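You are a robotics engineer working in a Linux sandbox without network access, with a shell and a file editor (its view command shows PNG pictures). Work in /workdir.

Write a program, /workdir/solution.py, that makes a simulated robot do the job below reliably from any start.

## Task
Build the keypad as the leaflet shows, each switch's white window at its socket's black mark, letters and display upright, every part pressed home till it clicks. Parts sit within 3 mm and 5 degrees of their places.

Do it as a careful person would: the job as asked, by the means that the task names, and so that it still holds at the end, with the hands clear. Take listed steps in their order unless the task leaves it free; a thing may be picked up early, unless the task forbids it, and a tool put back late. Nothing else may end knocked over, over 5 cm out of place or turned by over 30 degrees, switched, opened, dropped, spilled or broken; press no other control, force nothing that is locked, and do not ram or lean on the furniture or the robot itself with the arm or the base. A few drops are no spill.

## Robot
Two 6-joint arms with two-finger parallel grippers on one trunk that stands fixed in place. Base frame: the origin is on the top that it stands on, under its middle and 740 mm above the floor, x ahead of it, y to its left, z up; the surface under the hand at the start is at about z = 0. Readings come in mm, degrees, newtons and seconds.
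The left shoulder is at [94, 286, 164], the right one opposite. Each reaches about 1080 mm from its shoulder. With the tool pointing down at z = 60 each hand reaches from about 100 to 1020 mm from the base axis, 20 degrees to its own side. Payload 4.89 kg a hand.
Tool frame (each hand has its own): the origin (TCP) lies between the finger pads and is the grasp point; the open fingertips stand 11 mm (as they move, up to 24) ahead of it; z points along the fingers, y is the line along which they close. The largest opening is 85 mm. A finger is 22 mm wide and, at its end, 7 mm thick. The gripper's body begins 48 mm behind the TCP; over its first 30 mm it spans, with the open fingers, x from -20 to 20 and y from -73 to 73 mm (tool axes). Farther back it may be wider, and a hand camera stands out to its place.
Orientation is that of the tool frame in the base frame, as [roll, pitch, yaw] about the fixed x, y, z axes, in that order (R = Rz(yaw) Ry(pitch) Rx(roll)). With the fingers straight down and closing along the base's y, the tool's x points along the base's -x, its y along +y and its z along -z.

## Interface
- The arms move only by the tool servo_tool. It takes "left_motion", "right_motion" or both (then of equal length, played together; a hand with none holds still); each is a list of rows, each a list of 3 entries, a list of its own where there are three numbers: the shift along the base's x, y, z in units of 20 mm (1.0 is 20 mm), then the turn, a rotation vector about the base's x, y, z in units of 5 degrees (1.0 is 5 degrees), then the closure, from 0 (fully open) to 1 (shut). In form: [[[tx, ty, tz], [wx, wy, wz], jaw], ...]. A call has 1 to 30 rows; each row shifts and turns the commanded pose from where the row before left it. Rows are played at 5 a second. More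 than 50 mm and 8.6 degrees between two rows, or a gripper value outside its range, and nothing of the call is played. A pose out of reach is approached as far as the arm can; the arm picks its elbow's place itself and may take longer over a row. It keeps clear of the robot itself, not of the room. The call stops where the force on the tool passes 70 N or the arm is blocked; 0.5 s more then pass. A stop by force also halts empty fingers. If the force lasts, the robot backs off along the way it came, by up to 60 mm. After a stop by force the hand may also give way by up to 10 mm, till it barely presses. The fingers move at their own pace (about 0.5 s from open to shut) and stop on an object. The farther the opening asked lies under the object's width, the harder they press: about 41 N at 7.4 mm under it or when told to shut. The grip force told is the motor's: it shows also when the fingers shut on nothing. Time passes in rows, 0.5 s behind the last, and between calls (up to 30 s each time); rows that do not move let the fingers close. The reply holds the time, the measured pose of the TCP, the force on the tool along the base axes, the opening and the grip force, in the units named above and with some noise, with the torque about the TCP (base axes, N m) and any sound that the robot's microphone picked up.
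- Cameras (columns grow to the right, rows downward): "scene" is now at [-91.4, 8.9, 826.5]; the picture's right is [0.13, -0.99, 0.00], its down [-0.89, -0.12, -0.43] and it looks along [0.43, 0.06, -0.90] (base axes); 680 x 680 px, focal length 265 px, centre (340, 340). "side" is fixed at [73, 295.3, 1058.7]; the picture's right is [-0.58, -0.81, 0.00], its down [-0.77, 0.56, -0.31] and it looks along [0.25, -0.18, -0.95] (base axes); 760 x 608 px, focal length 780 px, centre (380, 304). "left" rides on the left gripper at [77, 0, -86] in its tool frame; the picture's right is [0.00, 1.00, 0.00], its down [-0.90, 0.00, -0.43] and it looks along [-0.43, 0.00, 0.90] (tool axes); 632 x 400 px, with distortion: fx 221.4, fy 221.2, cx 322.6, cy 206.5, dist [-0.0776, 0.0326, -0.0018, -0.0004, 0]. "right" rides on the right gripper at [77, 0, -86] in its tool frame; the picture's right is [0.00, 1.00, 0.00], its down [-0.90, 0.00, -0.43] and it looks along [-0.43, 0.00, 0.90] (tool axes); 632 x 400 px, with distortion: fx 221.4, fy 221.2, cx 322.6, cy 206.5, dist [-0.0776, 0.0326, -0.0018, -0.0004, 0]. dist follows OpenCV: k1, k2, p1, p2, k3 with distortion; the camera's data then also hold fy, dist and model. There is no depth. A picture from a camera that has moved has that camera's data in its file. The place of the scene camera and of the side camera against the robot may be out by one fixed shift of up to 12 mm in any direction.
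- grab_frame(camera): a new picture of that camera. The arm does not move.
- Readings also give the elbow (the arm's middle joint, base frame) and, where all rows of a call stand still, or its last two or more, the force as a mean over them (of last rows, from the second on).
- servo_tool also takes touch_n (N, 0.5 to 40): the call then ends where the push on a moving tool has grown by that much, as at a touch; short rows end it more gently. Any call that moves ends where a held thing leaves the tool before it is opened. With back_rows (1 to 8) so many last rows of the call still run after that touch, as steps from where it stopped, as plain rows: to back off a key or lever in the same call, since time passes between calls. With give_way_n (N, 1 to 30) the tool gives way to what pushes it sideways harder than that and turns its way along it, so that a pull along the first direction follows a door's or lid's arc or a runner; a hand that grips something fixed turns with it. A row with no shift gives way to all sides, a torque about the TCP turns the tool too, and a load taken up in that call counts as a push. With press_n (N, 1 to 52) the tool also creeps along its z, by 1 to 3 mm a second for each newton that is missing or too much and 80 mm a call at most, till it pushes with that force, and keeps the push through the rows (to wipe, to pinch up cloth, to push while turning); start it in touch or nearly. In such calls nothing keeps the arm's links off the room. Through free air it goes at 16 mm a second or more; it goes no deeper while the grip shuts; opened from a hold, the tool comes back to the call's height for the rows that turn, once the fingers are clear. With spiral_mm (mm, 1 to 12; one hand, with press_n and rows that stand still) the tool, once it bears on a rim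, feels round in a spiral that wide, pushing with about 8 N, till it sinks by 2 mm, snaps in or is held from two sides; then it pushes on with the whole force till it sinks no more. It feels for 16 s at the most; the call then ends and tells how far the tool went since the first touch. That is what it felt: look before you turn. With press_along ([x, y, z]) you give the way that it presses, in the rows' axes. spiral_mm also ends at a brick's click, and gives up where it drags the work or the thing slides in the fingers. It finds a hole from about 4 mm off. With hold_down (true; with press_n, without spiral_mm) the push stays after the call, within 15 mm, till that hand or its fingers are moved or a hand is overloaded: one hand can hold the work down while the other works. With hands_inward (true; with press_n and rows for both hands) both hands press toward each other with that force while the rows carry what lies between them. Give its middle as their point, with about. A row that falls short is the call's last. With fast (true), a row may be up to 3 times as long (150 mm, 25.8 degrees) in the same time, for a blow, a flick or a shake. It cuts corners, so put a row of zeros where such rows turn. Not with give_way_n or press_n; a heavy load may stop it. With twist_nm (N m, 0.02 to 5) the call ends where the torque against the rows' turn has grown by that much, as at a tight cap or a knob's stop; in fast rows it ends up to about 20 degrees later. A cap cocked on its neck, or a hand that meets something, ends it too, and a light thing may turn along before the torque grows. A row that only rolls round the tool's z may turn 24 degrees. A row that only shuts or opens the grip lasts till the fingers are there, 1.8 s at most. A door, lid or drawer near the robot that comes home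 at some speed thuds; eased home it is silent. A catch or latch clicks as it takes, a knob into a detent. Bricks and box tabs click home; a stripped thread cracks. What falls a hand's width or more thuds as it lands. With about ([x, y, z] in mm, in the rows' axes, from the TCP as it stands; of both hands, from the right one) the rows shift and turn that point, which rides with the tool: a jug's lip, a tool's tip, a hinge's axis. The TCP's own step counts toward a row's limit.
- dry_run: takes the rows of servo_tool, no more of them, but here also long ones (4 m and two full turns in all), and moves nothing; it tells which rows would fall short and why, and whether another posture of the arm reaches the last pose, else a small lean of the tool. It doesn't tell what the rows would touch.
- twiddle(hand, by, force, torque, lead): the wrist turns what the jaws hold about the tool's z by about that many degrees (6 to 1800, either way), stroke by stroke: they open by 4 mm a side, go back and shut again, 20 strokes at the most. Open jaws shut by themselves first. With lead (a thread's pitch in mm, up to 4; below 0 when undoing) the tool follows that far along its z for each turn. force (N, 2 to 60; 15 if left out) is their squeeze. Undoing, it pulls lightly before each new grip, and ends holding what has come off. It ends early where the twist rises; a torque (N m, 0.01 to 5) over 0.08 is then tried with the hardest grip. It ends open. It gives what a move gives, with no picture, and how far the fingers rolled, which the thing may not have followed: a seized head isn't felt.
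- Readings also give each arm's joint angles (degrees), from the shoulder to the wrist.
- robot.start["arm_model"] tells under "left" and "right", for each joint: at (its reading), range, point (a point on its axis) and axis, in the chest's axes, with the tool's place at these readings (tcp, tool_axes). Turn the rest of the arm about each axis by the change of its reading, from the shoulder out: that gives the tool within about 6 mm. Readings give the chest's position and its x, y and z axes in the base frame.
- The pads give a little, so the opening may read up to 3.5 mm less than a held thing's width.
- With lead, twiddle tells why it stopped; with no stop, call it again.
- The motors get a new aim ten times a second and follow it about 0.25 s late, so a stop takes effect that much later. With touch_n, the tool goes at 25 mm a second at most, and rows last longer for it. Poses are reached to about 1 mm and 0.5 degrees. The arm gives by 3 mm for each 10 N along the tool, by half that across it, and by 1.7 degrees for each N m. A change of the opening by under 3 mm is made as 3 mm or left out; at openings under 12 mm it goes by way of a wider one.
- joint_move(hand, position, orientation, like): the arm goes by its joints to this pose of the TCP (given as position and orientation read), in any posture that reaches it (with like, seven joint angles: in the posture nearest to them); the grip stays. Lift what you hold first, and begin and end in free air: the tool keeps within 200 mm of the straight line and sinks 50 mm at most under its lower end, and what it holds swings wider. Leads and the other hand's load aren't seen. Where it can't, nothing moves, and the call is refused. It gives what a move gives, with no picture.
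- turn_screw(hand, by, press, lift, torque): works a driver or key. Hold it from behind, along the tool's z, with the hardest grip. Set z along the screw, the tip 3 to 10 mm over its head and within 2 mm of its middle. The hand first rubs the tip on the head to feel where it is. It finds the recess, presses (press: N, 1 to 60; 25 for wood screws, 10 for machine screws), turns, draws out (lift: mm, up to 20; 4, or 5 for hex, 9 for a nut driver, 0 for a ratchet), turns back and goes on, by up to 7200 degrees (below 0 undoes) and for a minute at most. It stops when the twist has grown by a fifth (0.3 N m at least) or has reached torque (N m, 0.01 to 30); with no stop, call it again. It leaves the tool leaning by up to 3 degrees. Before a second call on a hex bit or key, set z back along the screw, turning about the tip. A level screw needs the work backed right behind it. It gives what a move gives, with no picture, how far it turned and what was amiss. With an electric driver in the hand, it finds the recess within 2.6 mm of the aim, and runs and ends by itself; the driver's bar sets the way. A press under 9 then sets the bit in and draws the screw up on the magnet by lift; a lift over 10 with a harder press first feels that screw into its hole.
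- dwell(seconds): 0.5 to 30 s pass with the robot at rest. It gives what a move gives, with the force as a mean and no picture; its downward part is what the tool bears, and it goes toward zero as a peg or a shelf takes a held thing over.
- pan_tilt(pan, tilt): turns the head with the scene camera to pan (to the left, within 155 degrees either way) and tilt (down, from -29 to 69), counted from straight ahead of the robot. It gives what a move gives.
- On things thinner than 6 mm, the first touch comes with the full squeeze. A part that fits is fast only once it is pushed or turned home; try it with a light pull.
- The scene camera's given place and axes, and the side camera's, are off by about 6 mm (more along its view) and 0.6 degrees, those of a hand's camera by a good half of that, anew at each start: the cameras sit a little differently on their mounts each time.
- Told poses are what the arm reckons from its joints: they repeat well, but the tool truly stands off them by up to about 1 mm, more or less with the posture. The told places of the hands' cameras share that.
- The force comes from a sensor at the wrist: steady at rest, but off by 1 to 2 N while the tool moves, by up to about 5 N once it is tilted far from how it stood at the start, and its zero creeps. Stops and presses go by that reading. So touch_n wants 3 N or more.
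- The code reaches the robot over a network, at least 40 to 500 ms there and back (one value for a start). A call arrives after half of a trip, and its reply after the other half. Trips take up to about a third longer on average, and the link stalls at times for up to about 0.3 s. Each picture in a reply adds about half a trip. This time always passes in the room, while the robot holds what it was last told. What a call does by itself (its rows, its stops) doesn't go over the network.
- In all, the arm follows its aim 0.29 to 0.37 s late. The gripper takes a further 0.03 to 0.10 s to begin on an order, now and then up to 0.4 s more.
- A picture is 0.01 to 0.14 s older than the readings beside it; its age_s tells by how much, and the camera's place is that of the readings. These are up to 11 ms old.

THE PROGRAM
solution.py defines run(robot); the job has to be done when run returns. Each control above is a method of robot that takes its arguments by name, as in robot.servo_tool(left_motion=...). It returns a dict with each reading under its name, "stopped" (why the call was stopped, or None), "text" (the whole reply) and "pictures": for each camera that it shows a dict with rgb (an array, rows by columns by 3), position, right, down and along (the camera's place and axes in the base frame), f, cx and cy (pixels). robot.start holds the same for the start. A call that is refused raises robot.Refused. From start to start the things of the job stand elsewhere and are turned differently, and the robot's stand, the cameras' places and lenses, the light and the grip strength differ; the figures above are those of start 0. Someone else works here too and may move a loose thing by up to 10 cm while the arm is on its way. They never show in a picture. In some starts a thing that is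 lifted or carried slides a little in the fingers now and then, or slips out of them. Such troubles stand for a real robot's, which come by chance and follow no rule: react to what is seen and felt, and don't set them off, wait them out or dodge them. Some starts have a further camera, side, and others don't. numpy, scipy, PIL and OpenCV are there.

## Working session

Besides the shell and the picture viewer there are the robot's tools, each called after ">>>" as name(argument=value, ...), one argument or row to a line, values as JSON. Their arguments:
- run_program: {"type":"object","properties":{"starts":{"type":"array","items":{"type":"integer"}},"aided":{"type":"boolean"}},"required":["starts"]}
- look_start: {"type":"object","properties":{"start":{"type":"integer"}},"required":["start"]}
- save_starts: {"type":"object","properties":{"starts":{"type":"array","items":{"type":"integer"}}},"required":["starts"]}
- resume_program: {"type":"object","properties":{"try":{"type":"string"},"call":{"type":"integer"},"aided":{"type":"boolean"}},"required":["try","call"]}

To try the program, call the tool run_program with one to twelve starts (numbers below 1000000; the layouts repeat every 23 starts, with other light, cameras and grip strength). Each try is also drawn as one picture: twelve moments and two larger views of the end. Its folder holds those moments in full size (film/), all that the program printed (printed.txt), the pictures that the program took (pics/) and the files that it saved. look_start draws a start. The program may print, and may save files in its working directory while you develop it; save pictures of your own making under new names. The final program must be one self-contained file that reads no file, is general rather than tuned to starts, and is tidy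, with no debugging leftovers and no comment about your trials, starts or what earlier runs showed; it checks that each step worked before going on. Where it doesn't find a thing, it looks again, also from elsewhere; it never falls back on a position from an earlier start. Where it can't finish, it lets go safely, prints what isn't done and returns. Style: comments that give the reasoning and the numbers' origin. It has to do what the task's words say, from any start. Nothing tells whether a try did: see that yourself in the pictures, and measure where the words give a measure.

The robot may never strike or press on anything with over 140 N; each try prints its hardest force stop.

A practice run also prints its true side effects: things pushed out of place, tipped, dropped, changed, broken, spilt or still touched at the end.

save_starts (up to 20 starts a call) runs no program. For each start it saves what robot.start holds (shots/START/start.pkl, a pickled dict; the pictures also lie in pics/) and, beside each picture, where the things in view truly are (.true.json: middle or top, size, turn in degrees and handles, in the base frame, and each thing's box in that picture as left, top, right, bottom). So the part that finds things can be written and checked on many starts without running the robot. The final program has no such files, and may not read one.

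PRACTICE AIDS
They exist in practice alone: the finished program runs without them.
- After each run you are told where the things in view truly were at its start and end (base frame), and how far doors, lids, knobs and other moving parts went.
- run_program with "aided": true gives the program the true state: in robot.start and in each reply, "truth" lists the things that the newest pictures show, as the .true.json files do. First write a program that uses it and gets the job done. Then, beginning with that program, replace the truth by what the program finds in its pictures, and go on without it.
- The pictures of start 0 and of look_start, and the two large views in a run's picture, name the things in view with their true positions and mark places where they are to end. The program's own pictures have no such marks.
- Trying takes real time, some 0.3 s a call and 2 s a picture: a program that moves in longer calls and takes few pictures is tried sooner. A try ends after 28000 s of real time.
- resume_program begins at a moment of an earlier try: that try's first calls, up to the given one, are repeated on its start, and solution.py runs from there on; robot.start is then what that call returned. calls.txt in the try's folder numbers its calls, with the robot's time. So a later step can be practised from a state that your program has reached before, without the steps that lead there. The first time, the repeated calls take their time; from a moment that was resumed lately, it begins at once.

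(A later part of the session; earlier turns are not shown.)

```bash
cd /workdir; cat src/70_scout.py src/80_grasp.py
```

```text
# ------------------------------------------------------------ keeping track of the bench

class Spot:
    """A loose part or a tray. A part's shape and frame are known once it has been inspected."""

    def __init__(self, colour, place, shape=None):
        self.votes, self.place, self.size = Counter({colour: 1e-9}), np.array(place), 0.0
        self.shape, self.frame = shape, None
        self.misses = 0
        self.failed = []        # tool poses from which it could not be taken

    @property
    def colour(self):
        return self.votes.most_common(1)[0][0]

    def add(self, blob):
        """Near pictures count far more than distant ones."""
        weight = blob.range ** -3
        self.votes[blob.colour] += weight
        share = weight / self.votes.total()
        self.misses = 0
        self.size += share * (np.sqrt(blob.narrow * blob.long) - self.size)
        if blob.frame is not None:
            self.frame, self.place = blob.frame, blob.place
        elif self.frame is None:
            self.place += share * (blob.place - self.place)

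    def box(self):
        if self.colour == "tray":
            return Box(self.frame, TRAY_HALF - [0, 0, 2], gap=0.5)     # fingertips may come down on its top
        if self.frame is not None:
            return Box(self.frame @ pose(self.shape.middle), self.shape.half, gap=2)
        return Box(pose(self.place + UP), (0, 0, 2), 0.68 * max(self.size, 16))


class Scout:
    """Finds things with the cameras, and notes in the room what each picture shows."""

    def __init__(self, hands):
        self.hands, self.room = hands, hands.room
        self.white = {}
        self.last_seen = None       # where to begin looking for a part that has gone

    def clear_the_view(self):
        """Takes both arms out of the head's view, before anything is known about the bench."""
        hands = self.hands
        for hand in HANDS:      # at 390 mm the fingers pass over the leaflet, wherever it stands
            hands.shift(hand, UP * max(0, 390 - hands.tool(hand)[2, 3]), step=35)
        for hand in HANDS:      # drawn in before swinging back, so as to miss the wall
            hands.go(hand, Skeleton(hand, np.array([-50, 330, 390, 0, 90, 0])).tools[0])
            hands.park(hand)

    def look_round(self):
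        """Finds the big things, calibrates each hand's camera and surveys the bench."""
        hands, room = self.hands, self.room
        for hand in HANDS:
            hands.park(hand)
        self.look_from_head()
        views = []
        for hand in HANDS:
            side = -MIRROR[hand][1]
            self.find_case(hand)
            self.calibrate(hand)
            views += itertools.islice(self.sweep(room.case[:3, 3] + [0, 200 * side, 0], 330, hand), 6)
            views.append(hands.look(apply(room.leaflet, (-60, side * SHEET_WIDTH / 3, 0)), 300, 5, 10, hands=[hand]))
        leaflet, contrast = match_leaflet([view for view in views if view], room.leaflet[:3, 3], 60,
                                          yaw_of(room.leaflet) + np.arange(-6, 7), 3)
        say("leaflet", change(room.leaflet, leaflet), contrast)  # dev
        if contrast > 0.17:     # a true match gives 0.2 to 0.3
            room.leaflet, room.doubt = leaflet, 4.0

    def look_from_head(self):
        for pan, tilt in ((0, 62), (20, 58), (-20, 58), (0, 69)):
            self.hands.call("pan_tilt", pan=pan, tilt=tilt)
            view = self.hands.picture("scene")
            if self.room.leaflet is None:
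                leaflet, contrast = match_leaflet([view], (520, 0), 400, range(-45, 46, 3), 8)
                if contrast < 0.12:
                    continue
                self.room.bench, self.room.leaflet = find_bench(view), leaflet
            case, match = match_case(view, (300, 0), 400, range(0, 360, 5), 3, self.room.tall_boxes())
            say("head", self.room.bench.ravel(), self.room.leaflet[:2, 3], case[:2, 3], yaw_of(case), match)  # dev
            if match > 0.4:
                self.room.case = case
                return
        raise DeadEnd("the case and the leaflet were not both found")

    # -- the case

    def measure_case(self, view, reaches=(4, 2.5, 2)):
        """Corrects the case's pose from its edges in a picture; False if they are not where it should be."""
        room = self.room
        case, share, _ = fit_edges([view], room.case_edges(view.eye), room.case, reaches, (5, 5, 1, 3),
                                   room.tall_boxes() + room.fittings())
        say("   case", *change(room.case, case)[0], change(room.case, case)[1][2], "share", share)  # dev
        if share > 0.6:
            room.case = case
        return share > 0.6

    def find_case(self, hand):
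        """Finds the case with a hand's camera, though it may have been pushed a hand's width and turned."""
        room, eyes = self.room, []
        for distance, reach in ((240, 50), (330, 130), (330, 130), (400, 250)):
            view = self.hands.look(room.case[:3, 3], distance, 10, 10, eyes, [hand])
            if view is None:
                continue
            eyes.append(view.eye)
            rough, match = match_case(view, room.case[:3, 3], reach, range(0, 360, 5), 3, room.tall_boxes())
            say("  find case", match)  # dev
            if match > 0.4:
                before = room.case
                room.case = match_case(view, rough[:3, 3], 8, yaw_of(rough) + np.arange(-4, 4.1), 1.5)[0]
                if self.measure_case(view):
                    room.case[2, 3] = PLATE_Z
                    return
                room.case = before
        raise Setback("the case is not where it was")

    def calibrate(self, hand):
        """Finds how the hand's camera really sits, and how it shows white, from six views of the case."""
        room, views = self.room, []
        for x, distance, lean in ((-50, 160, -15), (50, 160, -15), (0, 150, 0), (-50, 150, 25), (50, 150, 0),
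                                  (0, 170, -25), (0, 200, -15), (0, 200, 15)):
            view = self.hands.look(apply(room.case, (x, 0, 0)), distance, lean, 10, [v.eye for v in views], [hand])
            seen, match = match_case(view, room.case[:3, 3], 14, [yaw_of(room.case)], 1) if view else (None, 0)
            if match > 0.4:
                view.frame = moved(view.frame, room.case[:3, 3] - seen[:3, 3])
                views.append(view)
            if len(views) == 6:
                break
        if len(views) < 4:
            raise Setback(f"the {hand} camera had too few views of the case")
        case, share, mount = fit_edges(views, room.case_edges(), room.case, (4, 2.5, 2), (5, 5, 0.1, 3),
                                       room.tall_boxes(), remount=True)
        say(hand, "calibrated", case[:3, 3], yaw_of(case), share, *change(np.eye(4), mount))  # dev
        if share < 0.6:
            raise Setback(f"the {hand} camera's views of the case disagree")
        room.case, self.hands.mount[hand] = case, mount
        plate = apply(case, grid(np.arange(-110, 111, 10), [-36, 0], 0))
        self.white[hand] = np.median(np.concatenate(
            [tint(view.sample(view.rgb, plate)).reshape(-1, 2)[view.sees(plate.reshape(-1, 3))] for view in views]), 0)

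    # -- loose things

    def note(self, view):
        """Brings the spots up to date with a picture; gives each spot's blob in it."""
        room, seen = self.room, {}
        blobs = find_blobs(view, self.white[view.hand], room)
        for blob in (blob for blob in blobs if not blob.is_cut):
            is_tray = blob.colour == "tray"
            known = [(norm(spot.place - blob.place), k) for k, spot in enumerate(room.spots)
                     if (spot.colour == "tray") == is_tray and spot not in seen]
            distance, k = min(known, default=(np.inf, 0))
            if distance > (30 if is_tray else 12 + 0.015 * blob.range):
                room.spots.append(Spot(blob.colour, blob.place))
                k = -1
            room.spots[k].add(blob)
            seen[room.spots[k]] = blob
        for spot in [spot for spot in room.spots if spot not in seen]:
            outline = (apply(spot.frame, block(-90, 90, -34, 34, 0)) if spot.colour == "tray"
                       else spot.place + square(24, 0))
            if (norm(spot.place - view.eye) < 400 and room.shows(view, outline).all()
                    and not room.case_box().hides(view.eye, outline).any()
                    and all(norm(blob.place - spot.place) > 16 for blob in blobs)):
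                spot.misses += 1
                if spot.misses >= (5 if spot.colour == "tray" else 2):
                    say("   gone", spot.colour, spot.place)  # dev
                    room.spots.remove(spot)
        return seen

    def sweep(self, middle, radius, hand=None):
        """Looks over the bench, round middle first, and gives each picture as it is taken."""
        room = self.room
        places = grid(np.arange(room.bench[0, 0] + 15, room.bench[1, 0], 30), np.arange(-780, 781, 30), 9).reshape(-1, 3)
        places = places[norm(places - middle, axis=1) < 1.5 * radius]
        solid = room.tall_boxes() + [Box(pose(SHOULDER * m), (0, 0, 200), 70) for m in MIRROR.values()]
        places = places[np.min([box.distance(places) for box in solid], axis=0) > 5]
        places[room.case_box().distance(places) < 0, 2] += PLATE_Z
        eyes = []
        while len(places):
            apart = norm(places[:, None] - places, axis=-1)
            worth = (apart < 140) @ np.exp(-(norm(places - middle, axis=1) / radius) ** 2)
            side = -MIRROR[hand or self.hands.active][1]
            best = np.argmax(worth * np.where(side * places[:, 1] > -60, 1, 0.01 if hand else 0.4))
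            view = self.hands.look(places[best], 280, 15, 15, eyes[-1:], hand and [hand])
            unseen = apart[best] > (20 if view else 70)
            if view:
                eyes.append(view.eye)
                self.note(view)
                shown = np.all([room.shows(view, places + corner) for corner in square(24, 0)], axis=0)
                shown &= ~room.case_box().hides(view.eye, places)
                unseen &= ~shown | (norm(places - view.eye, axis=1) > 430)
                yield view
            places = places[unseen]

    def inspect(self, spot, limit, expected=None):
        """Looks at a spot closely from two sides or more, until it is clear what lies there and how.

        limit is the share of the pictures that may stay unexplained. expected is a step whose part may
        be in its place, where its outline has to be drawn rather than found.
        """
        room, sightings, eyes = self.room, [], []
        spot.shape = spot.frame = None
        # Seen from the side, a tipped switch may hide all its white marks; hence the view from above.
        for distance, lean in ((115, -30), (115, -30), (150, 0), (115, -30), (115, -30), (115, -30)):
            view = self.hands.look(spot.place, distance, lean, 8, eyes)
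            if view is None:
                continue
            eyes.append(view.eye)
            if expected:
                frame = moved(room.home(expected), SEATS[expected.shape.kind].rest * UP)
                if not shows_colour(view, self.white[view.hand], expected, frame):
                    say("  not at home", shows_colour.share)  # dev
                    return False
                sightings.append((view, hull_of(view.project(apply(frame, expected.shape.corners)))))
            elif blob := self.note(view).get(spot):
                sightings.append((view, blob.hull))
            elif spot not in room.spots:
                return False
            if len(sightings) < 2 or sightings[-1][0] is not view:
                continue
            shape, frame, unexplained, lead = recognise(sightings, spot.colour, spot.place)
            say("  seen", spot.colour, shape.kind, frame[:3, 3], "yaw", yaw_of(frame), "tilt", tilt_of(frame), "un", unexplained, "lead", lead, "size", spot.size)  # dev
            if unexplained > limit:     # it may have been moved between the pictures
                del sightings[0]
                continue
            spot.shape, spot.frame = shape, self.grounded(shape, frame)
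            spot.place = apply(spot.frame, shape.middle)
            if lead > 0.25 or len(sightings) > 3:
                break
        return spot.shape is not None

    def grounded(self, shape, frame):
        """The frame put level and down on the bench, a tray or the plate, if it is nearly so."""
        middle = apply(frame, shape.middle)
        if tilt_of(frame) < 8:
            frame = shape.at_rest(middle, yaw_of(frame), 0, 0)
        heights = [0.0]
        if any(spot.colour == "tray" and spot.box().distance(middle) < 14 for spot in self.room.spots):
            heights += [2 * TRAY_HALF[2]] + [2 * TRAY_HALF[2] + SEATS["switch"].home] * (shape is SWITCH)
        if self.room.case_box().distance(middle) < 15:
            heights.append(PLATE_Z)
        over = min((shape.lowest(frame) - height for height in heights), key=abs)
        return moved(frame, -over * UP) if abs(over) < 2 else frame

    def find(self, step):
        """The spot of the part for a step, freshly inspected."""
        room = self.room
        usual_size = {"switch": 15.5, "cap": 18.0, "knob": 23.0, "display": 32.0}[step.shape.kind]

        def is_it(spot):
            return spot.shape is step.shape and (step.shape is KNOB or spot.colour == step.colour)

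        def sweeps():
            """Each number is how often a spot may have been looked at in vain, and still be worth a look."""
            yield 0
            for middle, radius, patience in ((self.last_seen, 100, 0), (None, 450, 0), (None, 700, 1)):
                middle = room.case[:3, 3] if middle is None else middle
                yield from (patience for _ in self.sweep(middle, radius))
                yield patience + 1

        own_place = Spot(step.colour, apply(room.home(step), step.shape.middle))
        if self.last_seen is not None and norm((self.last_seen - own_place.place)[:2]) < 40:
            if self.inspect(own_place, 0.4, step) and is_it(own_place):
                room.spots = [spot for spot in room.spots if norm(spot.place - own_place.place) > 14] + [own_place]
                return own_place
        looks = Counter()
        for patience in sweeps():
            while likely := [spot for spot in room.spots if looks[spot] <= patience and (
                    is_it(spot) or (patience or not spot.shape) and spot.votes[step.colour] > 0.15 * spot.votes.total())]:
                spot = min(likely, key=lambda s: (not is_it(s), abs(s.size - usual_size)))
                self.last_seen = spot.place.copy()
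                # A part by itself leaves under 0.14 unexplained; among others it leaves more.
                if self.inspect(spot, 0.22 + 0.1 * patience) and is_it(spot):
                    return spot
                looks[spot] += 1
        raise DeadEnd(f"{step.name} was not found")


# ------------------------------------------------------------------ choosing a grasp
# A hold is a part's pose in the tool frame. Parts are always taken and set down straight from above,
# by way of a gate: the same pose, high enough for the hand's camera to see both part and place.

FINGER_PLAY = 4.5       # between each finger and the part as the hand comes down, and as it leaves
Grasp = namedtuple("Grasp", "hand hold width rest")     # rest: the pose to set it down in; None if it can be fitted


def gate(tool):
    return moved(tool, 40 * UP)


def fitting_tools(step, hold):
    """Tool poses in the case's frame that put a held part home; a round one may be turned any way."""
    spins = range(0, 360, 15) if step.shape.round else (0,)
    return [level(*step.at, SEATS[step.shape.kind].home, spin) @ inv(hold) for spin in spins]


def pressing_tools(step, lean):
    """Tool poses in the case's frame that put the shut fingers' tips on top of a part at home."""
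    top = SEATS[step.shape.kind].home + 2 * step.shape.middle[2]
    return [level(*step.at, top, yaw) @ pose(turn=(0, lean, 0)) @ FINGERS_DOWN @ pose((0, 0, -fingertip(0)))
            for yaw in range(0, 360, 30)]


def width_in(shape, hold):
    return np.ptp(apply(hold, shape.corners)[:, 1])


def fitting_holds(shape):
    """The holds in which a part can be pressed home, each with a cost.

    There is no room for fingers between the keys, so these close across the row. A lean gives
    the pads less of the part, and a switch has only 5 mm to offer them.
    """
    seat = SEATS[shape.kind]
    spins = range(0, 360, 15) if shape.round else (0, 90, 180, 270) if shape is DISPLAY else (0, 180)
    for spin, lean in itertools.product(spins, (0,) if shape is SWITCH else (0, -10, 10)):
        tool = pose((seat.aside, 0, seat.grip + 0.5 * FINGER_HALF * abs(np.sin(np.radians(lean))))) @ level(
            0, 0, 0, spin) @ pose(turn=(0, lean, 0)) @ FINGERS_DOWN
        width = width_in(shape, inv(tool))
        yield inv(tool @ pose((0, 0, -fingertip(width)))), 4 * abs(lean) + 2 * width


def carrying_holds(shape, frame):
    """Holds in which to move a part that cannot be fitted as it lies, each with a resting pose and a cost.

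    With the fingers closing along the line that it has tipped about, a change of the hand's lean
    sets it down more upright. Any other hold only gets it out of a tight corner.
    """
    middle, tilt = apply(frame, shape.middle), tilt_of(frame)
    tipped = 10 < tilt < 170
    heading = np.degrees(np.arctan2(frame[1, 2], frame[0, 2])) if tipped else yaw_of(frame)
    for yaw, lean, aside in itertools.product(range(0, 360, 15), (0, -14, 14, -27, 27, -39, 39, -50, 50), (0, -4, 4)):
        is_square = yaw % 90 == 0 or shape.round and not tipped
        tool = level(*middle, heading + yaw) @ pose(turn=(0, lean, 0)) @ FINGERS_DOWN
        hold = inv(tool) @ frame
        can_turn = is_square and (yaw % 180 == 0 or not tipped)
        for new_tilt in [t for t in shape.tilts if can_turn and 10 < tilt - t < 105] + [tilt]:
            turn = (new_tilt - tilt) * (-1 if tipped and yaw else 1)
            if abs(lean + turn) > 56:
                continue
            # Both poses with the part's middle at the origin, to see how deep the fingers may go.
            tools = [pose(turn=(0, angle, 0)) @ FINGERS_DOWN for angle in (lean, lean + turn)]
            deepest = min((-shape.lowest(t @ hold) - 2 + aside * t[2, 0] - FINGER_HALF * abs(t[2, 0])) / -t[2, 2]
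                          for t in tools)
            left_to_do = 0 if new_tilt < 10 else 0.7 if new_tilt < 45 else 1.2 if new_tilt < 110 else 2.2
            # The tips go well past a switch's flange, which is about its middle, or end level with it.
            for depth in {min(deepest, most) for most in (4.5, 0.4)} if deepest > -3 else ():
                shifted = pose((-aside, 0, fingertip(width_in(shape, hold)) - depth)) @ hold
                rest = moved(tools[1] @ hold, -shape.lowest(tools[1] @ hold) * UP)
                yield shifted, rest, (150 * left_to_do + 200 * (new_tilt == tilt) + 200 * (not is_square)
                                      + max(abs(lean), abs(lean + turn)) - 12 * depth + 2 * abs(aside)
                                      + width_in(shape, hold))


class Planner:
    """Chooses the hand, the hold and, where a part must be turned or moved first, a place for that."""

    def __init__(self, hands):
        self.hands, self.room = hands, hands.room

    def room_for(self, hand, tools, opening, boxes):
        """The room that the arm has at each tool pose and at its gate."""
        postures = np.array([posture_of(hand, t) for tool in tools for t in (tool, gate(tool))])
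        return self.hands.room_at(hand, postures, opening, 1.0, boxes, loaded=False).reshape(-1, 2).min(1)

    def travel(self, hand, tools):
        return np.array([norm((posture_of(hand, tool) - self.hands.posture(hand)) * POSTURE_MM) for tool in tools])

    def on_case(self, hand, tools, width):
        """Those of some tool poses in the case's frame that the hand can take, the best first."""
        placed = [self.room.case @ tool for tool in tools]
        room = self.room_for(hand, placed, width + 2 * FINGER_PLAY, self.room.tall_boxes())
        order = np.argsort(0.02 * self.travel(hand, placed) - np.minimum(room, 15))
        return [tools[k] for k in order if room[k] > 0]

    def resting_poses(self, hand, shape, hold, rest, near):
        """Free places on the bench, within easy reach of both arms, to set a part down in the pose rest."""
        places = grid(np.arange(200, 601, 25), np.arange(-450, 451, 25), 9).reshape(-1, 3)
        tall = self.room.tall_boxes()
        free = np.min([box.distance(places) - 70 * any(box.frame is t.frame for t in tall) for box in
                       self.room.boxes()[len(tall):] + tall]
                      + [norm(places - SHOULDER * m * [1, 1, 0], axis=1) - 230 for m in MIRROR.values()], axis=0)
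        cost = 0.3 * norm(places - near, axis=1) + 0.1 * np.abs(places[:, 1]) - 6 * np.minimum(free, 65)
        places = [places[k] for k in np.argsort(cost)[:40:3] if free[k] > 30]
        rests = [level(*place[:2], 0, yaw) @ rest for place in places for yaw in range(0, 360, 30)]
        if not rests:
            return []
        tools = [rest @ inv(hold) for rest in rests]
        room = self.room_for(hand, tools, width_in(shape, hold) + 2 * FINGER_PLAY, self.room.boxes())
        leans = np.array([np.abs(posture_of(hand, tool)[3:] - [0, 90, 0]) @ [1, 1.5, 0.2] for tool in tools])
        order = np.argsort(np.arange(len(rests)) // 12 * 10 + leans + 0.03 * self.travel(hand, tools))
        return [rests[k] for k in order if room[k] > 0]

    def grasps(self, spot, step):
        """The grasps that there is room for, the best first."""
        shape, frame, boxes = spot.shape, spot.frame, self.room.boxes(but=spot)
        fitting = [(hold, None, cost) for hold, cost in fitting_holds(shape)] * bool(tilt_of(frame) < 45)
        for options in (fitting, carrying_holds(shape, frame)):
            options, ranked = list(options), []
            tools = np.array([frame @ inv(hold) for hold, _, _ in options]).reshape(-1, 4, 4)
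            widths = np.array([width_in(shape, hold) for hold, _, _ in options])
            costs = np.array([cost for _, _, cost in options])
            for failed in spot.failed:
                costs += 120 * (np.einsum("nij,ij->n", tools[:, :3, :3], failed[:3, :3]) > 2.95)
            for hand, width in itertools.product(HANDS, set(np.ceil(widths))):
                chosen = np.flatnonzero(np.ceil(widths) == width)
                room = self.room_for(hand, tools[chosen], width + 2 * FINGER_PLAY, boxes)
                reach = norm(spot.place - SHOULDER * MIRROR[hand])      # a stretched arm is less exact
                extra = (30 * (hand != self.hands.active) + 0.3 * max(0, reach - 550) - 4 * np.minimum(room, 5)
                         + 0.01 * self.travel(hand, tools[chosen]))
                ranked += [(costs[k] + more, hand, k) for k, more, fits in zip(chosen, extra, room > 0) if fits]
            for cost, hand, k in sorted(ranked):
                hold, rest, _ = options[k]
                if rest is None and cost < 260 and self.on_case(hand, fitting_tools(step, hold), widths[k]):
                    yield Grasp(hand, hold, widths[k], None)
                elif rest is not None and self.resting_poses(hand, shape, hold, rest, spot.place):
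                    yield Grasp(hand, hold, widths[k], rest)
```

```bash
cd /workdir; cat src/90_job.py; cat dev/wrap.py dev/build.sh
```

```text
# ------------------------------------------------------------------------- the job

TOUCH = 5.0             # N; the wrist's reading is off by up to 2 N while it moves
HELD_PUSH = 30.0        # N; from about there on a part slides up between the pads
HARDEST_PUSH = 52.0     # N; push fits take up to 45 N, and the robot stops itself at 70
GIVE = 0.4              # mm that the arm yields for each newton of a push


class Job:
    """Builds the keypad a part at a time; a step that fails is undone and begun anew."""

    def __init__(self, robot):
        self.room = Room()
        self.hands = Hands(robot, self.room)
        self.scout, self.planner = Scout(self.hands), Planner(self.hands)
        self.shape = self.hold = None       # of the part in the hand
        self.doubted = []                   # steps whose cap has been taken off again to be looked at

    def build(self):
        self.scout.clear_the_view()
        for _ in range(3):
            try:
                self.scout.look_round()
                break
            except Setback as setback:
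                print(f"looking round: {setback}")
                say("SETBACK0", setback)  # dev
        else:
            raise DeadEnd("the bench could not be surveyed")
        for step in STEPS:
            self.fit(step)
            self.room.fitted.append(step)

    def fit(self, step):
        """Fits a part. Only a snap that was heard, and then the part seen in its place, count."""
        hands, scout = self.hands, self.scout
        hands.snapped, scout.last_seen, presses = False, None, 0
        for _ in range(16):
            try:
                say("==", step.name, "t", hands.reply["time_s"])  # dev
                spot = scout.find(step)
                if self.is_in_place(spot, step) and (hands.snapped or presses < 2):
                    say("  AT HOME", hands.snapped)  # dev
                    self.room.spots.remove(spot)
                    if hands.snapped:
                        return
                else:
                    rest = self.pick(spot, step)
                    if rest is not None:
                        self.set_down(step.colour, rest)
                        continue
                    presses = 0
                    self.insert(step)
                if not hands.snapped:
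                    presses += 1
                    self.press_with_tips(step)
                view = hands.picture(hands.active)
                if not shows_colour(view, scout.white[view.hand], step, self.room.home(step)):
                    say("  after", shows_colour.share)  # dev
                    raise Setback("it is not to be seen in its place")
                say("  after", shows_colour.share)  # dev
                return
            except Setback as setback:
                print(f"{step.name}: {setback}")
                say("SETBACK", setback)  # dev
                self.recover(step)
        raise DeadEnd(f"{step.name} could not be fitted")

    def is_in_place(self, spot, step):
        shift, turn = change(self.room.home(step), spot.frame)
        return norm(shift) < 3.5 and tilt_of(spot.frame) < 8 and (step.shape.round or norm(turn) < 10)

    def recover(self, step):
        """Gets the hand up and empty again."""
        hands, hand = self.hands, self.hands.active
        self.scout.last_seen = apply(hands.tool(hand), (0, 0, fingertip(0))) * [1, 1, 0]
        for _ in range(3):
            try:
                if not self.is_holding():
                    self.forget_part()
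                elif hands.snapped:         # it is fast, and would take the case along
                    self.let_go()
                hands.shift(hand, UP * max(0, 85 - hands.tool(hand)[2, 3]), step=8)
                if self.is_holding():
                    frame = hands.tool(hand) @ self.hold
                    frame[:3, 3] -= apply(frame, self.shape.middle)
                    self.set_down(step.colour, moved(frame, -self.shape.lowest(frame) * UP))
                self.forget_part()
                return hands.grip(hand, AJAR)
            except Setback as setback:
                print(f"{step.name}: {setback}")
                say("SETBACK2", setback)  # dev
        raise DeadEnd(f"{step.name} could not be set down")

    # -- taking and setting down

    def is_holding(self):
        return self.hold is not None and self.hands.width(self.hands.active) > 8

    def forget_part(self):
        self.shape = self.hold = self.hands.load[self.hands.active] = None

    def check_grip(self):
        if not self.is_holding():
            raise Setback("it slipped out of the fingers")

    def go_to_gate(self, hand, tools):
        """Goes to the gate of the first of the poses that the arm can get to; gives its number."""
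        for number, tool in enumerate(itertools.islice(tools, 6)):
            if legs := self.hands.plan(hand, gate(tool), beyond=[tool]):
                self.hands.follow(hand, legs)
                return number
        raise Setback("the arm has no way there")

    def pick(self, spot, step):
        """Takes up a part in the best way that the arm agrees to.

        Gives the pose to set it down in, or None if it can be fitted as it is held.
        """
        hands, shape = self.hands, spot.shape
        for grasp in itertools.islice(self.planner.grasps(spot, step), 10):
            hand, tool = grasp.hand, spot.frame @ inv(grasp.hold)
            hands.use(hand)
            spot.failed.append(tool)
            if legs := hands.plan(hand, gate(tool), beyond=[tool]):
                break
        else:
            raise Setback("the fingers have no room round it")
        say("  grasp", hand, posture_of(hand, tool).round(), "width", grasp.width, "rest", None if grasp.rest is None else tilt_of(grasp.rest))  # dev
        hands.follow(hand, legs)
        hands.grip(hand, grasp.width + 2 * FINGER_PLAY)

        # A last look from the gate: it may have been moved, and the arm errs differently in each posture.
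        view = hands.picture(hand)
        self.scout.note(view)
        frame, unexplained = track([view], shape, spot.frame, (1.5, 1.5, 0, 0, 0, 0 if shape.round else 3))
        say("  pre", *change(spot.frame, frame), "un", unexplained)  # dev
        _DBG.append((view.index, shape, frame))  # dev
        tool = frame @ inv(grasp.hold)
        if unexplained > 0.3 or norm(change(spot.frame, frame)[0]) > 3.5:
            raise Setback("it is no longer where it was")
        if self.planner.room_for(hand, [tool], hands.width(hand), self.room.boxes(but=spot))[0] < -1.5:
            raise Setback("something is in the fingers' way")
        hands.settle(hand, moved(tool, 18 * UP), 0.4)
        if shape is SWITCH and grasp.rest is None and tilt_of(frame) < 8:
            error = self.feel_floor(tool) * UP
            frame, tool = moved(frame, error), moved(tool, error)
            hands.settle(hand, tool, 0.2)
        else:
            self.lower_to(tool)
        say("  at", *change(tool, hands.tool(hand)), hands.force(hand))  # dev
        hands.grip(hand, grasp.width - 2)       # met gently first, then with the whole grip
        hands.grip(hand, 0)
        say("  width", hands.width(hand), hands.reply[hand + "_grip_force"], hands.force(hand))  # dev
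        # The pads give by up to 3.5 mm. A part taken across its corners may turn square, and is only set down.
        if not (grasp.width - 4.5 if grasp.rest is None else 11) < hands.width(hand) < grasp.width + 1.5:
            hands.grip(hand, grasp.width + 2 * FINGER_PLAY)
            raise Setback("the fingers did not close on it squarely")
        # The pads have centred and squared it; along the fingers it is where it was.
        hold = grasp.hold.copy()
        hold[[0, 2], 3] = (inv(hands.tool(hand)) @ frame)[[0, 2], 3]
        self.shape, self.hold, hands.load[hand], hands.snapped = shape, hold, apply(hold, shape.middle), False
        if spot in self.room.spots:
            self.room.spots.remove(spot)
        self.log_hold(hands.picture(hand))  # dev
        hands.shift(hand, 8 * UP, step=3, still=0)
        hands.slide(hand, gate(tool), step=10)
        self.check_grip()
        self.log_hold(hands.picture(hand))  # dev
        return grasp.rest

    def lower_to(self, tool, beyond=0.0):
        """Lowers the open fingers round a part, and slowly on by beyond mm till they touch something."""
        hands, hand = self.hands, self.hands.active
        path = line(hands.tool(hand), tool, 3, 6) + line(tool, moved(tool, -beyond * UP), 1.2, 6)
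        if not hands.play(hand, path, touch_n=TOUCH) and hands.tool(hand)[2, 3] > tool[2, 3] + 2.2:
            raise Setback("a finger met something")

    def feel_floor(self, tool):
        """How much higher a standing switch is than the arm reckons, from a touch on what is beside it.

        That is level with its foot, or with its flange if it hangs in a tray.
        """
        hands, hand, seat = self.hands, self.hands.active, SEATS["switch"]
        self.lower_to(tool, seat.grip + 3)
        tips = hands.tool(hand)[2, 3] - fingertip(hands.width(hand))
        over_foot = tips - (tool[2, 3] - fingertip(2 * SWITCH.half[1]) - seat.grip)
        say("  floor", over_foot)  # dev
        error = min(over_foot, over_foot + seat.home, key=abs)
        return error if abs(error) < 1.8 else 0.0

    def log_hold(self, view):  # dev
        if not self.is_holding(): return  # dev
        before = view.tool @ self.hold  # dev
        half = self.hands.width(view.hand) / 2 - 1  # dev
        window = view.project(apply(view.tool, block(-40, 40, -half, half, fingertip(2 * half))))  # dev
        frame, unexplained = track([view], self.shape, before, (1.5, 0, 0, 0, 0, 0), view.tool, window)  # dev
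        hold = inv(view.tool) @ frame  # dev
        say("  hold", apply(hold, self.shape.middle) - apply(self.hold, self.shape.middle), self.hands.width(view.hand), "un", unexplained)  # dev
        _DBG.append((view.index, self.shape, before))  # dev

    def let_go(self):
        """Opens the fingers a little and draws them up."""
        hands, hand = self.hands, self.hands.active
        hands.grip(hand, hands.width(hand) + 2 * FINGER_PLAY)
        self.forget_part()
        hands.shift(hand, 40 * UP, step=8)
        hands.asked[hand] = AJAR

    def set_down(self, colour, rest):
        """Puts the part on a free piece of the bench, in the pose rest but for place and yaw."""
        hands, hand, shape = self.hands, self.hands.active, self.shape
        for _ in range(3):
            rests = self.planner.resting_poses(hand, shape, self.hold, rest, hands.tool(hand)[:3, 3])[::3]
            frame = rests[self.go_to_gate(hand, (r @ inv(self.hold) for r in rests))]
            self.check_grip()
            view = hands.picture(hand)
            self.log_hold(view)  # dev
            self.scout.note(view)
            if min(box.distance(frame[:3, 3]) for box in self.room.boxes()) > 25:
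                break
        else:
            raise Setback("there is no free place for it")
        tool = frame @ inv(self.hold)
        hands.settle(hand, moved(tool, 8 * UP), 1)
        hands.slide(hand, moved(tool, -5 * UP), step=1, touch_n=TOUCH - 1.5)
        say("  down", *change(tool, hands.tool(hand)), hands.force(hand), hands.reply["stopped"])  # dev
        self.room.spots.append(Spot(colour, apply(frame, shape.middle), shape))
        self.scout.last_seen = frame[:3, 3]
        self.let_go()

    # -- fitting

    def come_over(self, hand, tools, width):
        """Goes to the gate of the best of some tool poses in the case's frame, and measures the case from there.

        Gives that pose in the base frame.
        """
        for _ in range(3):
            within_reach = self.planner.on_case(hand, tools, width)
            tool = within_reach[self.go_to_gate(hand, (self.room.case @ tool for tool in within_reach))]
            view = self.hands.picture(hand)
            self.log_hold(view)  # dev
            if self.scout.measure_case(view):
                return self.room.case @ tool
            self.scout.find_case(hand)
        raise Setback("the case cannot be made out")

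    def press(self, most):
        """Pushes straight down in steps of 5 N till there is a snap, something slides, or the force is most.

        The arm yields sideways as it pushes, which would drag the case, so that is steered against.
        Ends with the push taken off, and tells whether something slid.
        """
        hands, hand = self.hands, self.hands.active
        unloaded, start = hands.force(hand), hands.tool(hand)[:3, 3]
        asked, force, slid = np.zeros(3), np.zeros(3), False
        while force[2] < most and not hands.snapped and not slid and asked[2] > -GIVE * most - 6:
            height, shift = hands.tool(hand)[2, 3], np.r_[0.15 * force[:2], -2.0]
            if not hands.shift(hand, shift):
                return True
            asked += shift
            # Under 10 N a part is only finding its way down a chamfer.
            slid = force[2] > 10 and height - hands.tool(hand)[2, 3] > 0.65
            force = hands.force(hand) - unloaded
            say("    push", hands.tool(hand)[:3, 3] - start, force, hands.width(hand), hands.snapped)  # dev
        hands.shift(hand, hands.tool(hand)[:3, 3] - start - asked)
        return slid

    def feel_down(self, goal, rim):
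        """Lowers the hand toward goal from over a rim till it touches; gives its height over goal."""
        hands, hand = self.hands, self.hands.active
        if hands.tool(hand)[2, 3] < goal[2, 3] + rim + 5:
            hands.shift(hand, (goal[2, 3] + rim + 7 - hands.tool(hand)[2, 3]) * UP, step=4)
        hands.settle(hand, moved(goal, (rim + 2.5) * UP))
        hands.slide(hand, moved(goal, -4 * UP), step=1, touch_n=TOUCH)
        say("  touch", *change(goal, hands.tool(hand)), hands.force(hand))  # dev
        return hands.tool(hand)[2, 3] - goal[2, 3]

    def find_seat(self, seat, aim):
        """Gets the held part down into its place, trying the likeliest spot that no miss has ruled out.

        Vision errs by about 0.5 mm along the fingers' width and 0.3 mm across; the place takes a
        part that comes within some 0.8 mm. Heights err by up to 1.5 mm, and by more if the part has
        slid, so where a height leaves doubt the rim itself is felt, with a miss on purpose.
        """
        hands, hand = self.hands, self.hands.active
        offsets = grid(np.arange(-5, 5.1, 0.2), np.arange(-3, 3.1, 0.2), 0)
        chances = (1 + ((offsets[..., :2] / [1.2, 0.7]) ** 2).sum(-1)) ** -2
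        axes, depth, rim = level(0, 0, 0, yaw_of(aim)), seat.rim - seat.rest, None
        for _ in range(12):
            offset = offsets.reshape(-1, 3)[cv2.blur(chances, (7, 7)).argmax()]
            height = self.feel_down(moved(aim, apply(axes, offset)), rim or seat.rim)
            reached = apply(inv(axes), change(aim, hands.tool(hand))[0])
            if rim and rim - depth / 2 < height < rim - 0.5:        # on the chamfer: a nudge may see it down
                self.press(7)
                height = hands.tool(hand)[2, 3] - aim[2, 3]
            say("  tried", offset[:2], reached[:2], "h", height)  # dev
            self.check_grip()
            if hands.snapped or height < (rim - depth / 2 if rim else seat.rim - max(depth / 2, 1.5)):
                return
            if rim is None:
                rim = self.feel_down(moved(aim, apply(axes, (0, 3.5, 0))), max(height, seat.rim))
                say("  rim", rim)  # dev
                if height < rim - 0.5:
                    continue
            chances *= 1 - 0.9 * np.exp(-(((offsets - reached)[..., :2] / 0.8) ** 4).sum(-1))
        raise Setback("it does not go into its place")

    def insert(self, step):
        """Puts the held part in its place, presses it as hard as the grip allows, and lets go."""
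        hands, hand = self.hands, self.hands.active
        aim = self.come_over(hand, fitting_tools(step, self.hold), hands.width(hand))
        self.check_grip()
        self.find_seat(SEATS[step.shape.kind], aim)
        slid = not hands.snapped and self.press(HELD_PUSH)
        say("  RESULT", hands.snapped, slid)  # dev
        if slid and not hands.snapped and step.shape.letter and step not in self.doubted:
            self.doubted.append(step)       # a cap that is the wrong way round sinks without a snap
            raise Setback("it did not click, and may be upside down")
        self.let_go()

    def press_with_tips(self, step):
        """Presses a part home with the shut fingers' tips, which unlike the pads cannot slide on it."""
        hands, seat = self.hands, SEATS[step.shape.kind]
        for lean, hand in itertools.product((0, 10, -10), (hands.active, OTHER[hands.active])):
            if self.planner.on_case(hand, tools := pressing_tools(step, lean), 0):
                break
        hands.use(hand)
        goal = self.come_over(hand, tools, 0)
        hands.grip(hand, 0)
        if -2 < self.feel_down(goal, seat.rim) < seat.rest + 2.5 and self.press(HARDEST_PUSH):
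            self.press(HARDEST_PUSH)        # the first push may only have taken it off a ledge
        hands.slide(hand, gate(goal), step=8)
        hands.grip(hand, AJAR)
        say("  RESULT2", hands.snapped)  # dev
        if not hands.snapped:
            raise Setback("it did not click")

    def withdraw(self):
        """Leaves the hands empty and clear of the bench, whatever went before."""
        hands, hand = self.hands, self.hands.active
        if self.is_holding():
            hands.shift(hand, -hands.tool(hand)[2, 3] * UP, step=4, touch_n=TOUCH)
            self.let_go()
        if hand:
            hands.park(hand)


def run(robot):
    job = Job(robot)
    for stage in (job.build, job.withdraw):
        try:
            stage()
        except (Setback, DeadEnd) as trouble:
            print(f"Stopped: {trouble}.")
            say("STOPPED", trouble)  # dev
    left = [step.name for step in STEPS[len(job.room.fitted):]]
    print(f"Not fitted: {', '.join(left)}." if left else "The keypad is built; every part clicked home.")


# ---- dev wrapper: keeps every view for offline work
np.set_printoptions(precision=1, suppress=True, linewidth=200)
_VIEWS = []
_picture = Hands.picture
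def _keep(self, camera):
    v = _picture(self, camera)
    d = dict(v.__dict__); d['blockers'] = [b.__dict__ for b in v.blockers]
    d['rgb'] = cv2.imencode('.png', v.rgb)[1]; d['truth'] = getattr(self.robot, '_truth', None); d['width'] = self.width(v.hand or 'left')
    d['case'] = self.room.case; d['fitted'] = len(self.room.fitted)
    v.index = len(_VIEWS); _VIEWS.append(d); say('  pic', v.index, camera, 'call', self.robot.calls)
    return v
Hands.picture = _keep
_init = Job.__init__
def _note_job(self, robot): _init(self, robot); _KEEP['job'] = self
Job.__init__ = _note_job
class _Spy:
    def __init__(s, r): s._r = r; s.start = r.start; s.Refused = r.Refused; s._truth = None; s.calls = 0
    def __getattr__(s, n):
        f = getattr(s._r, n)
        def g(**k):
            s.calls += 1; r = f(**k)
            if n == 'grab_frame': s._truth = r.get('truth')
            h = [l for l in r['text'].split('\n') if l.startswith('heard') or 'left the' in l or 'slid' in l]
            if h: say('      !', s.calls, h)
            return r
        return g
_run = run; _T0 = _time.time(); _KEEP = {}
def run(robot):
    try: _run(_Spy(robot))
    except Exception:
        import traceback; say('CRASH', traceback.format_exc()); raise
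    finally:
        j = _KEEP.pop('job'); names = {id(s): n for n, s in dict(CAPS, switch=SWITCH, display=DISPLAY, knob=KNOB).items()}
        _pickle.dump(dict(views=_VIEWS, mount=j.hands.mount, case=j.room.case, leaflet=j.room.leaflet, bench=j.room.bench, white=j.scout.white,
                          dbg=[(i, names[id(s)], f) for i, s, f in _DBG]), open('views.pkl', 'wb')); say('real', _time.time() - _T0, 'cpu', _time.process_time())
#!/bin/bash
cd /workdir; cat src/*.py dev/wrap.py > solution.py; python -m pyflakes solution.py 2>/dev/null; python -c "import ast;ast.parse(open('solution.py').read())"
```

```bash
cd /workdir; cat dev/lib.py dev/crops.py dev/t1.py; ls runs | tail -14; ls runs/023_start127; grep -n "== the white cap" runs/023_start127/log.txt | head -20
```

```text
"""exec the src modules into one namespace (dev lines kept)"""
import glob,sys,types
S=types.ModuleType('S'); sys.modules['S']=S
for f in sorted(glob.glob('/workdir/src/*.py')): exec(compile(open(f).read(),f,'exec'),S.__dict__)
globals().update({k:v for k,v in S.__dict__.items() if not k.startswith('__')})
np.set_printoptions(precision=2,suppress=True,linewidth=170)
import pickle
S.say=say=lambda *a: None
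def _box(d):
    b=Box.__new__(Box); b.__dict__.update(d); return b
class Run:
    def __init__(s,name):
        s.dir=sorted(glob.glob(f'/workdir/runs/{name}') or glob.glob(f'/workdir/runs/{name}*'))[-1]; s.d=pickle.load(open(s.dir+'/views.pkl','rb')); s.n=len(s.d['views'])
    def __getitem__(s,i):
        d=dict(s.d['views'][i]); v=View.__new__(View); v.__dict__.update(d); v.rgb=cv2.imdecode(d['rgb'],1); v.blockers=[_box(b) for b in d['blockers']]; v.index=i
        if v.hand and 'mount' in s.d: v.frame=v.told@s.d['mount'][v.hand]
        return v
def room_of(r,v):
    room=Room(); room.case=v.case; room.bench=r.d['bench']; room.leaflet=r.d['leaflet']
    if isinstance(v.fitted,int): room.fitted=STEPS[:v.fitted]
    else: room.fitted=STEPS[:len(v.fitted)+sum(h[2]>17.5 and a in SOCKETS and h[0]>8.5 for a,h in v.fitted.items())]
    return room
def sheet(ims,cols,name='a',gamma=.75):
    h=max(i.shape[0] for i in ims); w=max(i.shape[1] for i in ims)
    ims=[np.pad(i,((0,h-i.shape[0]),(0,w-i.shape[1]),(0,0))) for i in ims]
    while len(ims)%cols: ims.append(ims[0]*0)
    im=np.vstack([np.hstack(ims[k:k+cols]) for k in range(0,len(ims),cols)])
    cv2.imwrite(f'/workdir/tmp/{name}.png',(255*(np.clip(im,0,255)/255.)**gamma).astype(np.uint8)[...,::-1])
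def label(im,t,at=(3,12),c=(255,255,255)):
    im=np.ascontiguousarray(im); cv2.putText(im,str(t),at,0,.42,(0,0,0),3); cv2.putText(im,str(t),at,0,.42,c); return im
"""python crops.py R RUN:i,j,k ... : crops round the spot between the fingers / the tracked part"""
from lib import *
import sys
R=int(sys.argv[1]); ims=[]; SH=dict(CAPS,switch=SWITCH,display=DISPLAY,knob=KNOB); cols=0
for a in sys.argv[2:]:
    name,idx=a.split(':'); r=Run(name); D={i:(n,F) for i,n,F in r.d['dbg']}; cols=max(cols,len(idx.split(',')))
    for i in map(int,idx.split(',')):
        v=r[i]; m=apply(D[i][1],SH[D[i][0]].middle) if i in D else apply(v.tool,(0,0,22))
        c=v.project(m).astype(int); im=cv2.resize(np.pad(v.rgb,((R,R),(R,R),(0,0)))[c[1]:c[1]+2*R,c[0]:c[0]+2*R],(300,300),interpolation=cv2.INTER_CUBIC)
        t=min(v.truth,key=lambda t:norm(t['centre']-m)) if v.truth else {}
        ims.append(label(im,f"{name[-2:]}:{i} w{v.width:.1f} t{t.get('tilt')} z{t.get('centre',[0]*3)[2]}"))
sheet(ims,min(max(cols,4),5),gamma=.6)
from lib import *
import sys
r=Run(sys.argv[1])
for i in map(int,sys.argv[3:]):
    d=r.d['views'][i]; c=d['case']
    for t in d['truth']:
        if any(k in t['name'] for k in sys.argv[2].split(',')): print(i,{k:v for k,v in t.items() if k not in('box','size','handles')}, 'in case', apply(inv(c),np.array(t['centre'],float)).round(1))
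    print('  case',c[:3,3],yaw_of(c))
022_start108
022_start99
023_start116
023_start119
023_start124
023_start125
023_start126
023_start127
023_start128
023_start133
023_start134
023_start135
023_start136
023_start137
calls.txt
film
film.png
log.txt
pics
printed.txt
solution.py
views.pkl
343:== the white cap t 1042.7
359:== the white cap t 1088.9
410:== the white cap t 1222.5
456:== the white cap t 1376.7
502:== the white cap t 1540.2
548:== the white cap t 1720.3
594:== the white cap t 1887.0
640:== the white cap t 2048.8
686:== the white cap t 2201.9
703:== the white cap t 2355.2
709:== the white cap t 2386.2
715:== the white cap t 2417.7
721:== the white cap t 2448.9
727:== the white cap t 2480.4
733:== the white cap t 2511.7
739:== the white cap t 2541.9
```

```bash
cd /workdir; sed -n 343,460p runs/023_start127/log.txt | cut -c1-170; echo ......; sed -n 686,712p runs/023_start127/log.txt | cut -c1-170
```

```text
== the white cap t 1042.7
  pic 105 right call 599
  pic 106 right call 603
  seen white cap [  33.3 -268.6    0.1] yaw -149.31 tilt 0.6 un 0.02 lead 0.98 size 19.96
  grasp right [ 79. 230.  29.  21. 108. 141.] width 18.0 rest 0.0
  pic 107 right call 607
  pre [ 0.1 -0.3  0. ] [ 0.  0. -1.] un 0.02
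  at [ 0.4  0.1 -0.5] [ 0.1 -0.   0.2] [-0.3  1.   0.3]
  width 17.1 43.2 [-0.5  1.2  0.3]
  pic 108 right call 612
  hold [0. 0. 0.] 17.1 un 0.04
  pic 109 right call 615
  hold [ 0.  0. -0.] 17.1 un 0.02
  pic 110 right call 620
  hold [1.4 0.  0. ] 17.1 un 0.09
  down [0.  0.3 1.9] [-0.2  0.4  0.1] [-1.3  0.5  1.5] stopped in row 9 (right hand): the force on the tool changed by as much as was asked; the commanded pose now lies o
== the white cap t 1088.9
  pic 111 right call 627
  pic 112 right call 631
  seen white cap [ 377.7 -400.2    1.5] yaw -175.1 tilt 23.32 un 0.22 lead 0.11 size 17.15
  pic 113 right call 635
  seen white cap [ 375.6 -399.4    5.5] yaw -0.78 tilt 3.92 un 0.15 lead 0.0 size 17.28
  pic 114 right call 639
  seen white cap [ 374.8 -400.     4.5] yaw -1.3 tilt 3.72 un 0.17 lead 0.33 size 17.65
  grasp right [-21. 289.  32.  -0.  90. -20.] width 18.0 rest None
  pic 115 right call 644
  pre [-1.5  0.4  0. ] [0.  0.  0.1] un 0.02
  at [-0.1 -0.2 -0.7] [-0.   0.   0.2] [-0.7 -0.5  0.5]
  width 15.7 41.2 [-0.8 -0.3  0.6]
  pic 116 right call 652
  hold [ 0.2 -0.   0. ] 15.7 un 0.13
  pic 117 right call 655
  hold [0.4 0.  0. ] 15.7 un 0.05
  pic 118 right call 659
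  hold [ 1.2 -0.  -0. ] 15.7 un 0.02
   case 0.21 0.06 0.05 -0.08 share 1.0
  touch [-0.6  0.3  7.9] [ 0.2 -0.2  0.1] [-0.8 -1.4  1. ]
  tried [0. 0.] [-0.4 -0.5] h 7.88
  touch [-0.2 -0.3  8. ] [-0.   0.2  0.1] [-1.1 -0.4  0.7]
  rim 7.98
  touch [-0.1 -0.6  6.8] [-0.2 -0.2  0.1] [-0.5 -1.6  1.4]
    push [ 0.   0.3 -0.3] [-0.9 -2.1  4.5] 15.1 False
    push [ 0.3  0.2 -0.9] [-3.  -1.8  9.8] 15.1 False
  tried [0.4 0.2] [ 1.  -0.1] h 6.28
    push [ 0.   0.  -0.4] [-0.8 -0.9  4.3] 15.1 False
    push [ 0.   0.  -0.5] [-1.5 -1.5  7.4] 15.1 False
    push [ 0.  -0.1 -0.6] [-3.3  0.5 13.2] 15.1 False
    push [-0.1 -0.1 -1.2] [-1.5 -0.2 17.2] 15.1 False
    push [-0.2 -0.2 -1.6] [-2.6 -5.4 23.2] 15.1 False
    push [-0.1 -0.4 -1.8] [-3.5 -2.8 26.1] 15.1 False
    push [-0.3 -0.4 -1.8] [-2.8 -3.4 32.6] 15.1 False
  RESULT False False
  pic 119 right call 691
   case -0.34 0.16 -0.31 0.14 share 1.0
  touch [-0.3  0.1 -1.1] [ 0.1 -0.3 -0.1] [-1.2 -0.5  0.7]
    push [ 0.1  0.  -0.1] [-1.3 -0.5  6.1] 0.0 False
    push [ 0.2  0.1 -0.2] [-2.7 -1.4 12.6] 0.0 False
    push [ 0.   0.2 -0.3] [-1.3 -2.4 17.1] 0.0 False
    push [ 0.1  0.  -0.4] [-2.4 -0.3 22.7] 0.0 False
    push [ 0.1  0.  -0.5] [-3.  -1.  25.6] 0.0 False
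    push [-0.1  0.1 -0.5] [-2.1 -1.4 31.1] 0.0 False
    push [ 0.2  0.  -0.7] [-3.3 -2.4 36.4] 0.0 False
    push [ 0.2 -0.2 -0.7] [-4.4 -0.9 42.1] 0.0 False
    push [ 0.1 -0.2 -0.8] [-2.6 -1.1 47. ] 0.0 False
    push [ 0.1 -0.1 -0.8] [-4.  -1.8 53. ] 0.0 False
  RESULT2 False
SETBACK it did not click
== the white cap t 1222.5
  pic 120 right call 715
  pic 121 right call 718
  seen white cap [ 248.7 -156.    28.8] yaw -79.55 tilt 2.79 un 0.1 lead 1.0 size 0.0
  grasp right [ 29. 293.  56.  -0.  90. -71.] width 18.0 rest None
  pic 122 right call 722
  pre [-0.1  0.3  0. ] [0.  0.  0.7] un 0.09
  at [ 0.1  0.  -0.2] [ 0.2  0.  -0.1] [-1.3 -0.3  0.9]
  width 17.1 37.5 [-1.5 -0.1  0.9]
  pic 123 right call 728
  hold [ 0.4 -0.  -0. ] 17.1 un 0.1
  pic 124 right call 731
  hold [-0.2 -0.   0. ] 17.1 un 0.12
  pic 125 right call 734
  hold [ 0.5 -0.   0. ] 17.1 un 0.06
   case 2.82 0.45 -0.69 -0.7 share 0.82
  touch [0.3 0.5 4.1] [0.2 0.2 0.1] [-1.  -0.6  1.3]
  tried [0. 0.] [ 0.5 -0.4] h 4.1
  touch [-0.2 -0.1  4.2] [ 0.3 -0.1  0.1] [-0.5 -0.5  1.2]
  rim 4.2
  touch [0.3 0.4 4. ] [-0.2 -0.1  0.1] [-0.7 -0.3  0.7]
  tried [-0.6  0. ] [-0.3 -0.4] h 4.0
  touch [0.1 0.4 4.1] [-0.2 -0.1  0.1] [-0.9 -0.3  0.2]
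  tried [-0.8  0.2] [-0.4  0.1] h 4.1
  touch [-0.4 -0.5  4.2] [ 0.3 -0.1 -0.4] [-0.5 -0.2  0.7]
  tried [1.  0.4] [0.6 0.9] h 4.2
  touch [0.  0.3 4.3] [-0.2 -0.1 -0.3] [-1.   0.1  1.1]
  tried [-1.6  0. ] [-1.3 -0.1] h 4.3
  touch [0.3 0.4 4.1] [-0.2 -0.   0.2] [-0.6 -0.4  1.5]
  tried [1.4 0. ] [ 1.8 -0.4] h 4.1
  touch [0.3 0.4 4.1] [ 0.2  0.  -0.2] [-0.8 -0.2  1. ]
  tried [-0.8  1. ] [-0.5  0.6] h 4.1
  touch [-0.1  0.3  4.3] [-0.2  0.1  0.1] [-0.4 -0.1  0.9]
  tried [1.2 0.2] [1.5 0.2] h 4.3
  touch [0.2 0.1 4.2] [0.  0.  0.3] [-0.9  0.2  0.4]
  tried [-2.   0.4] [-2.   0.2] h 4.2
  touch [-0.1 -0.2  4.3] [ 0.   0.  -0.2] [-0.7 -0.4  0.5]
  tried [-1.  -1.2] [-1.2 -1.1] h 4.3
  touch [0.1 0.3 4.1] [0.  0.  0.3] [-1.1 -0.2  0.8]
  tried [ 0.4 -1.2] [ 0.7 -1.3] h 4.1
  touch [-0.1  0.5  4.3] [ 0.   0.  -0.2] [-1.2 -0.3  1. ]
  tried [-1.2  1.4] [-0.6  1.4] h 4.3
SETBACK it does not go into its place
  pic 126 right call 802
  hold [-0. -0.  0.] 17.1 un 0.08
  down [0.3 0.2 0.2] [ 0.2  0.  -0.3] [-1.5 -0.6  1.3] stopped in row 11 (right hand): the force on the tool changed by as much as was asked; the commanded pose now lies 
== the white cap t 1376.7
  pic 127 right call 811
  pic 128 right call 815
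  seen white cap [ 374.6 -399.9    0.3] yaw 159.88 tilt 2.83 un 0.05 lead 1.0 size 19.51
  grasp right [-21. 283.  27.  -0.  90.  -1.] width 18.0 rest None
......
== the white cap t 2201.9
  pic 161 right call 1324
  not at home 0.35
  pic 162 right call 1327
   gone white [ -13.2 -342.4    9. ]
  pic 163 right call 1331
  pic 164 right call 1334
  pic 165 left call 1342
  pic 166 right call 1349
  pic 167 right call 1354
  pic 168 left call 1362
  pic 169 left call 1365
  pic 170 right call 1374
  pic 171 right call 1378
  pic 172 right call 1382
  seen white cap [ 403.9 -271.5   14.5] yaw 171.55 tilt 179.25 un 0.02 lead 1.82 size 19.7
SETBACK the fingers have no room round it
== the white cap t 2355.2
  pic 173 right call 1390
  pic 174 right call 1394
  pic 175 right call 1398
  seen white cap [ 403.9 -271.4   14.2] yaw -98.49 tilt 177.21 un 0.02 lead 1.66 size 19.76
SETBACK the fingers have no room round it
== the white cap t 2386.2
  pic 176 right call 1406
  pic 177 right call 1410
  pic 178 right call 1414
```

```bash
cd /workdir/dev; python t1.py 023_start127 white 105 107 108 110 111 114 115 116 118 119 120 122 125 127 172 | grep -v "^  case" | cut -c1-220; python crops.py 45 023_start127:107,108,109,110,111 023_start127:112,113,114,115,116 023_start127:118,119,120,122,125
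```

```text
(no output)
```

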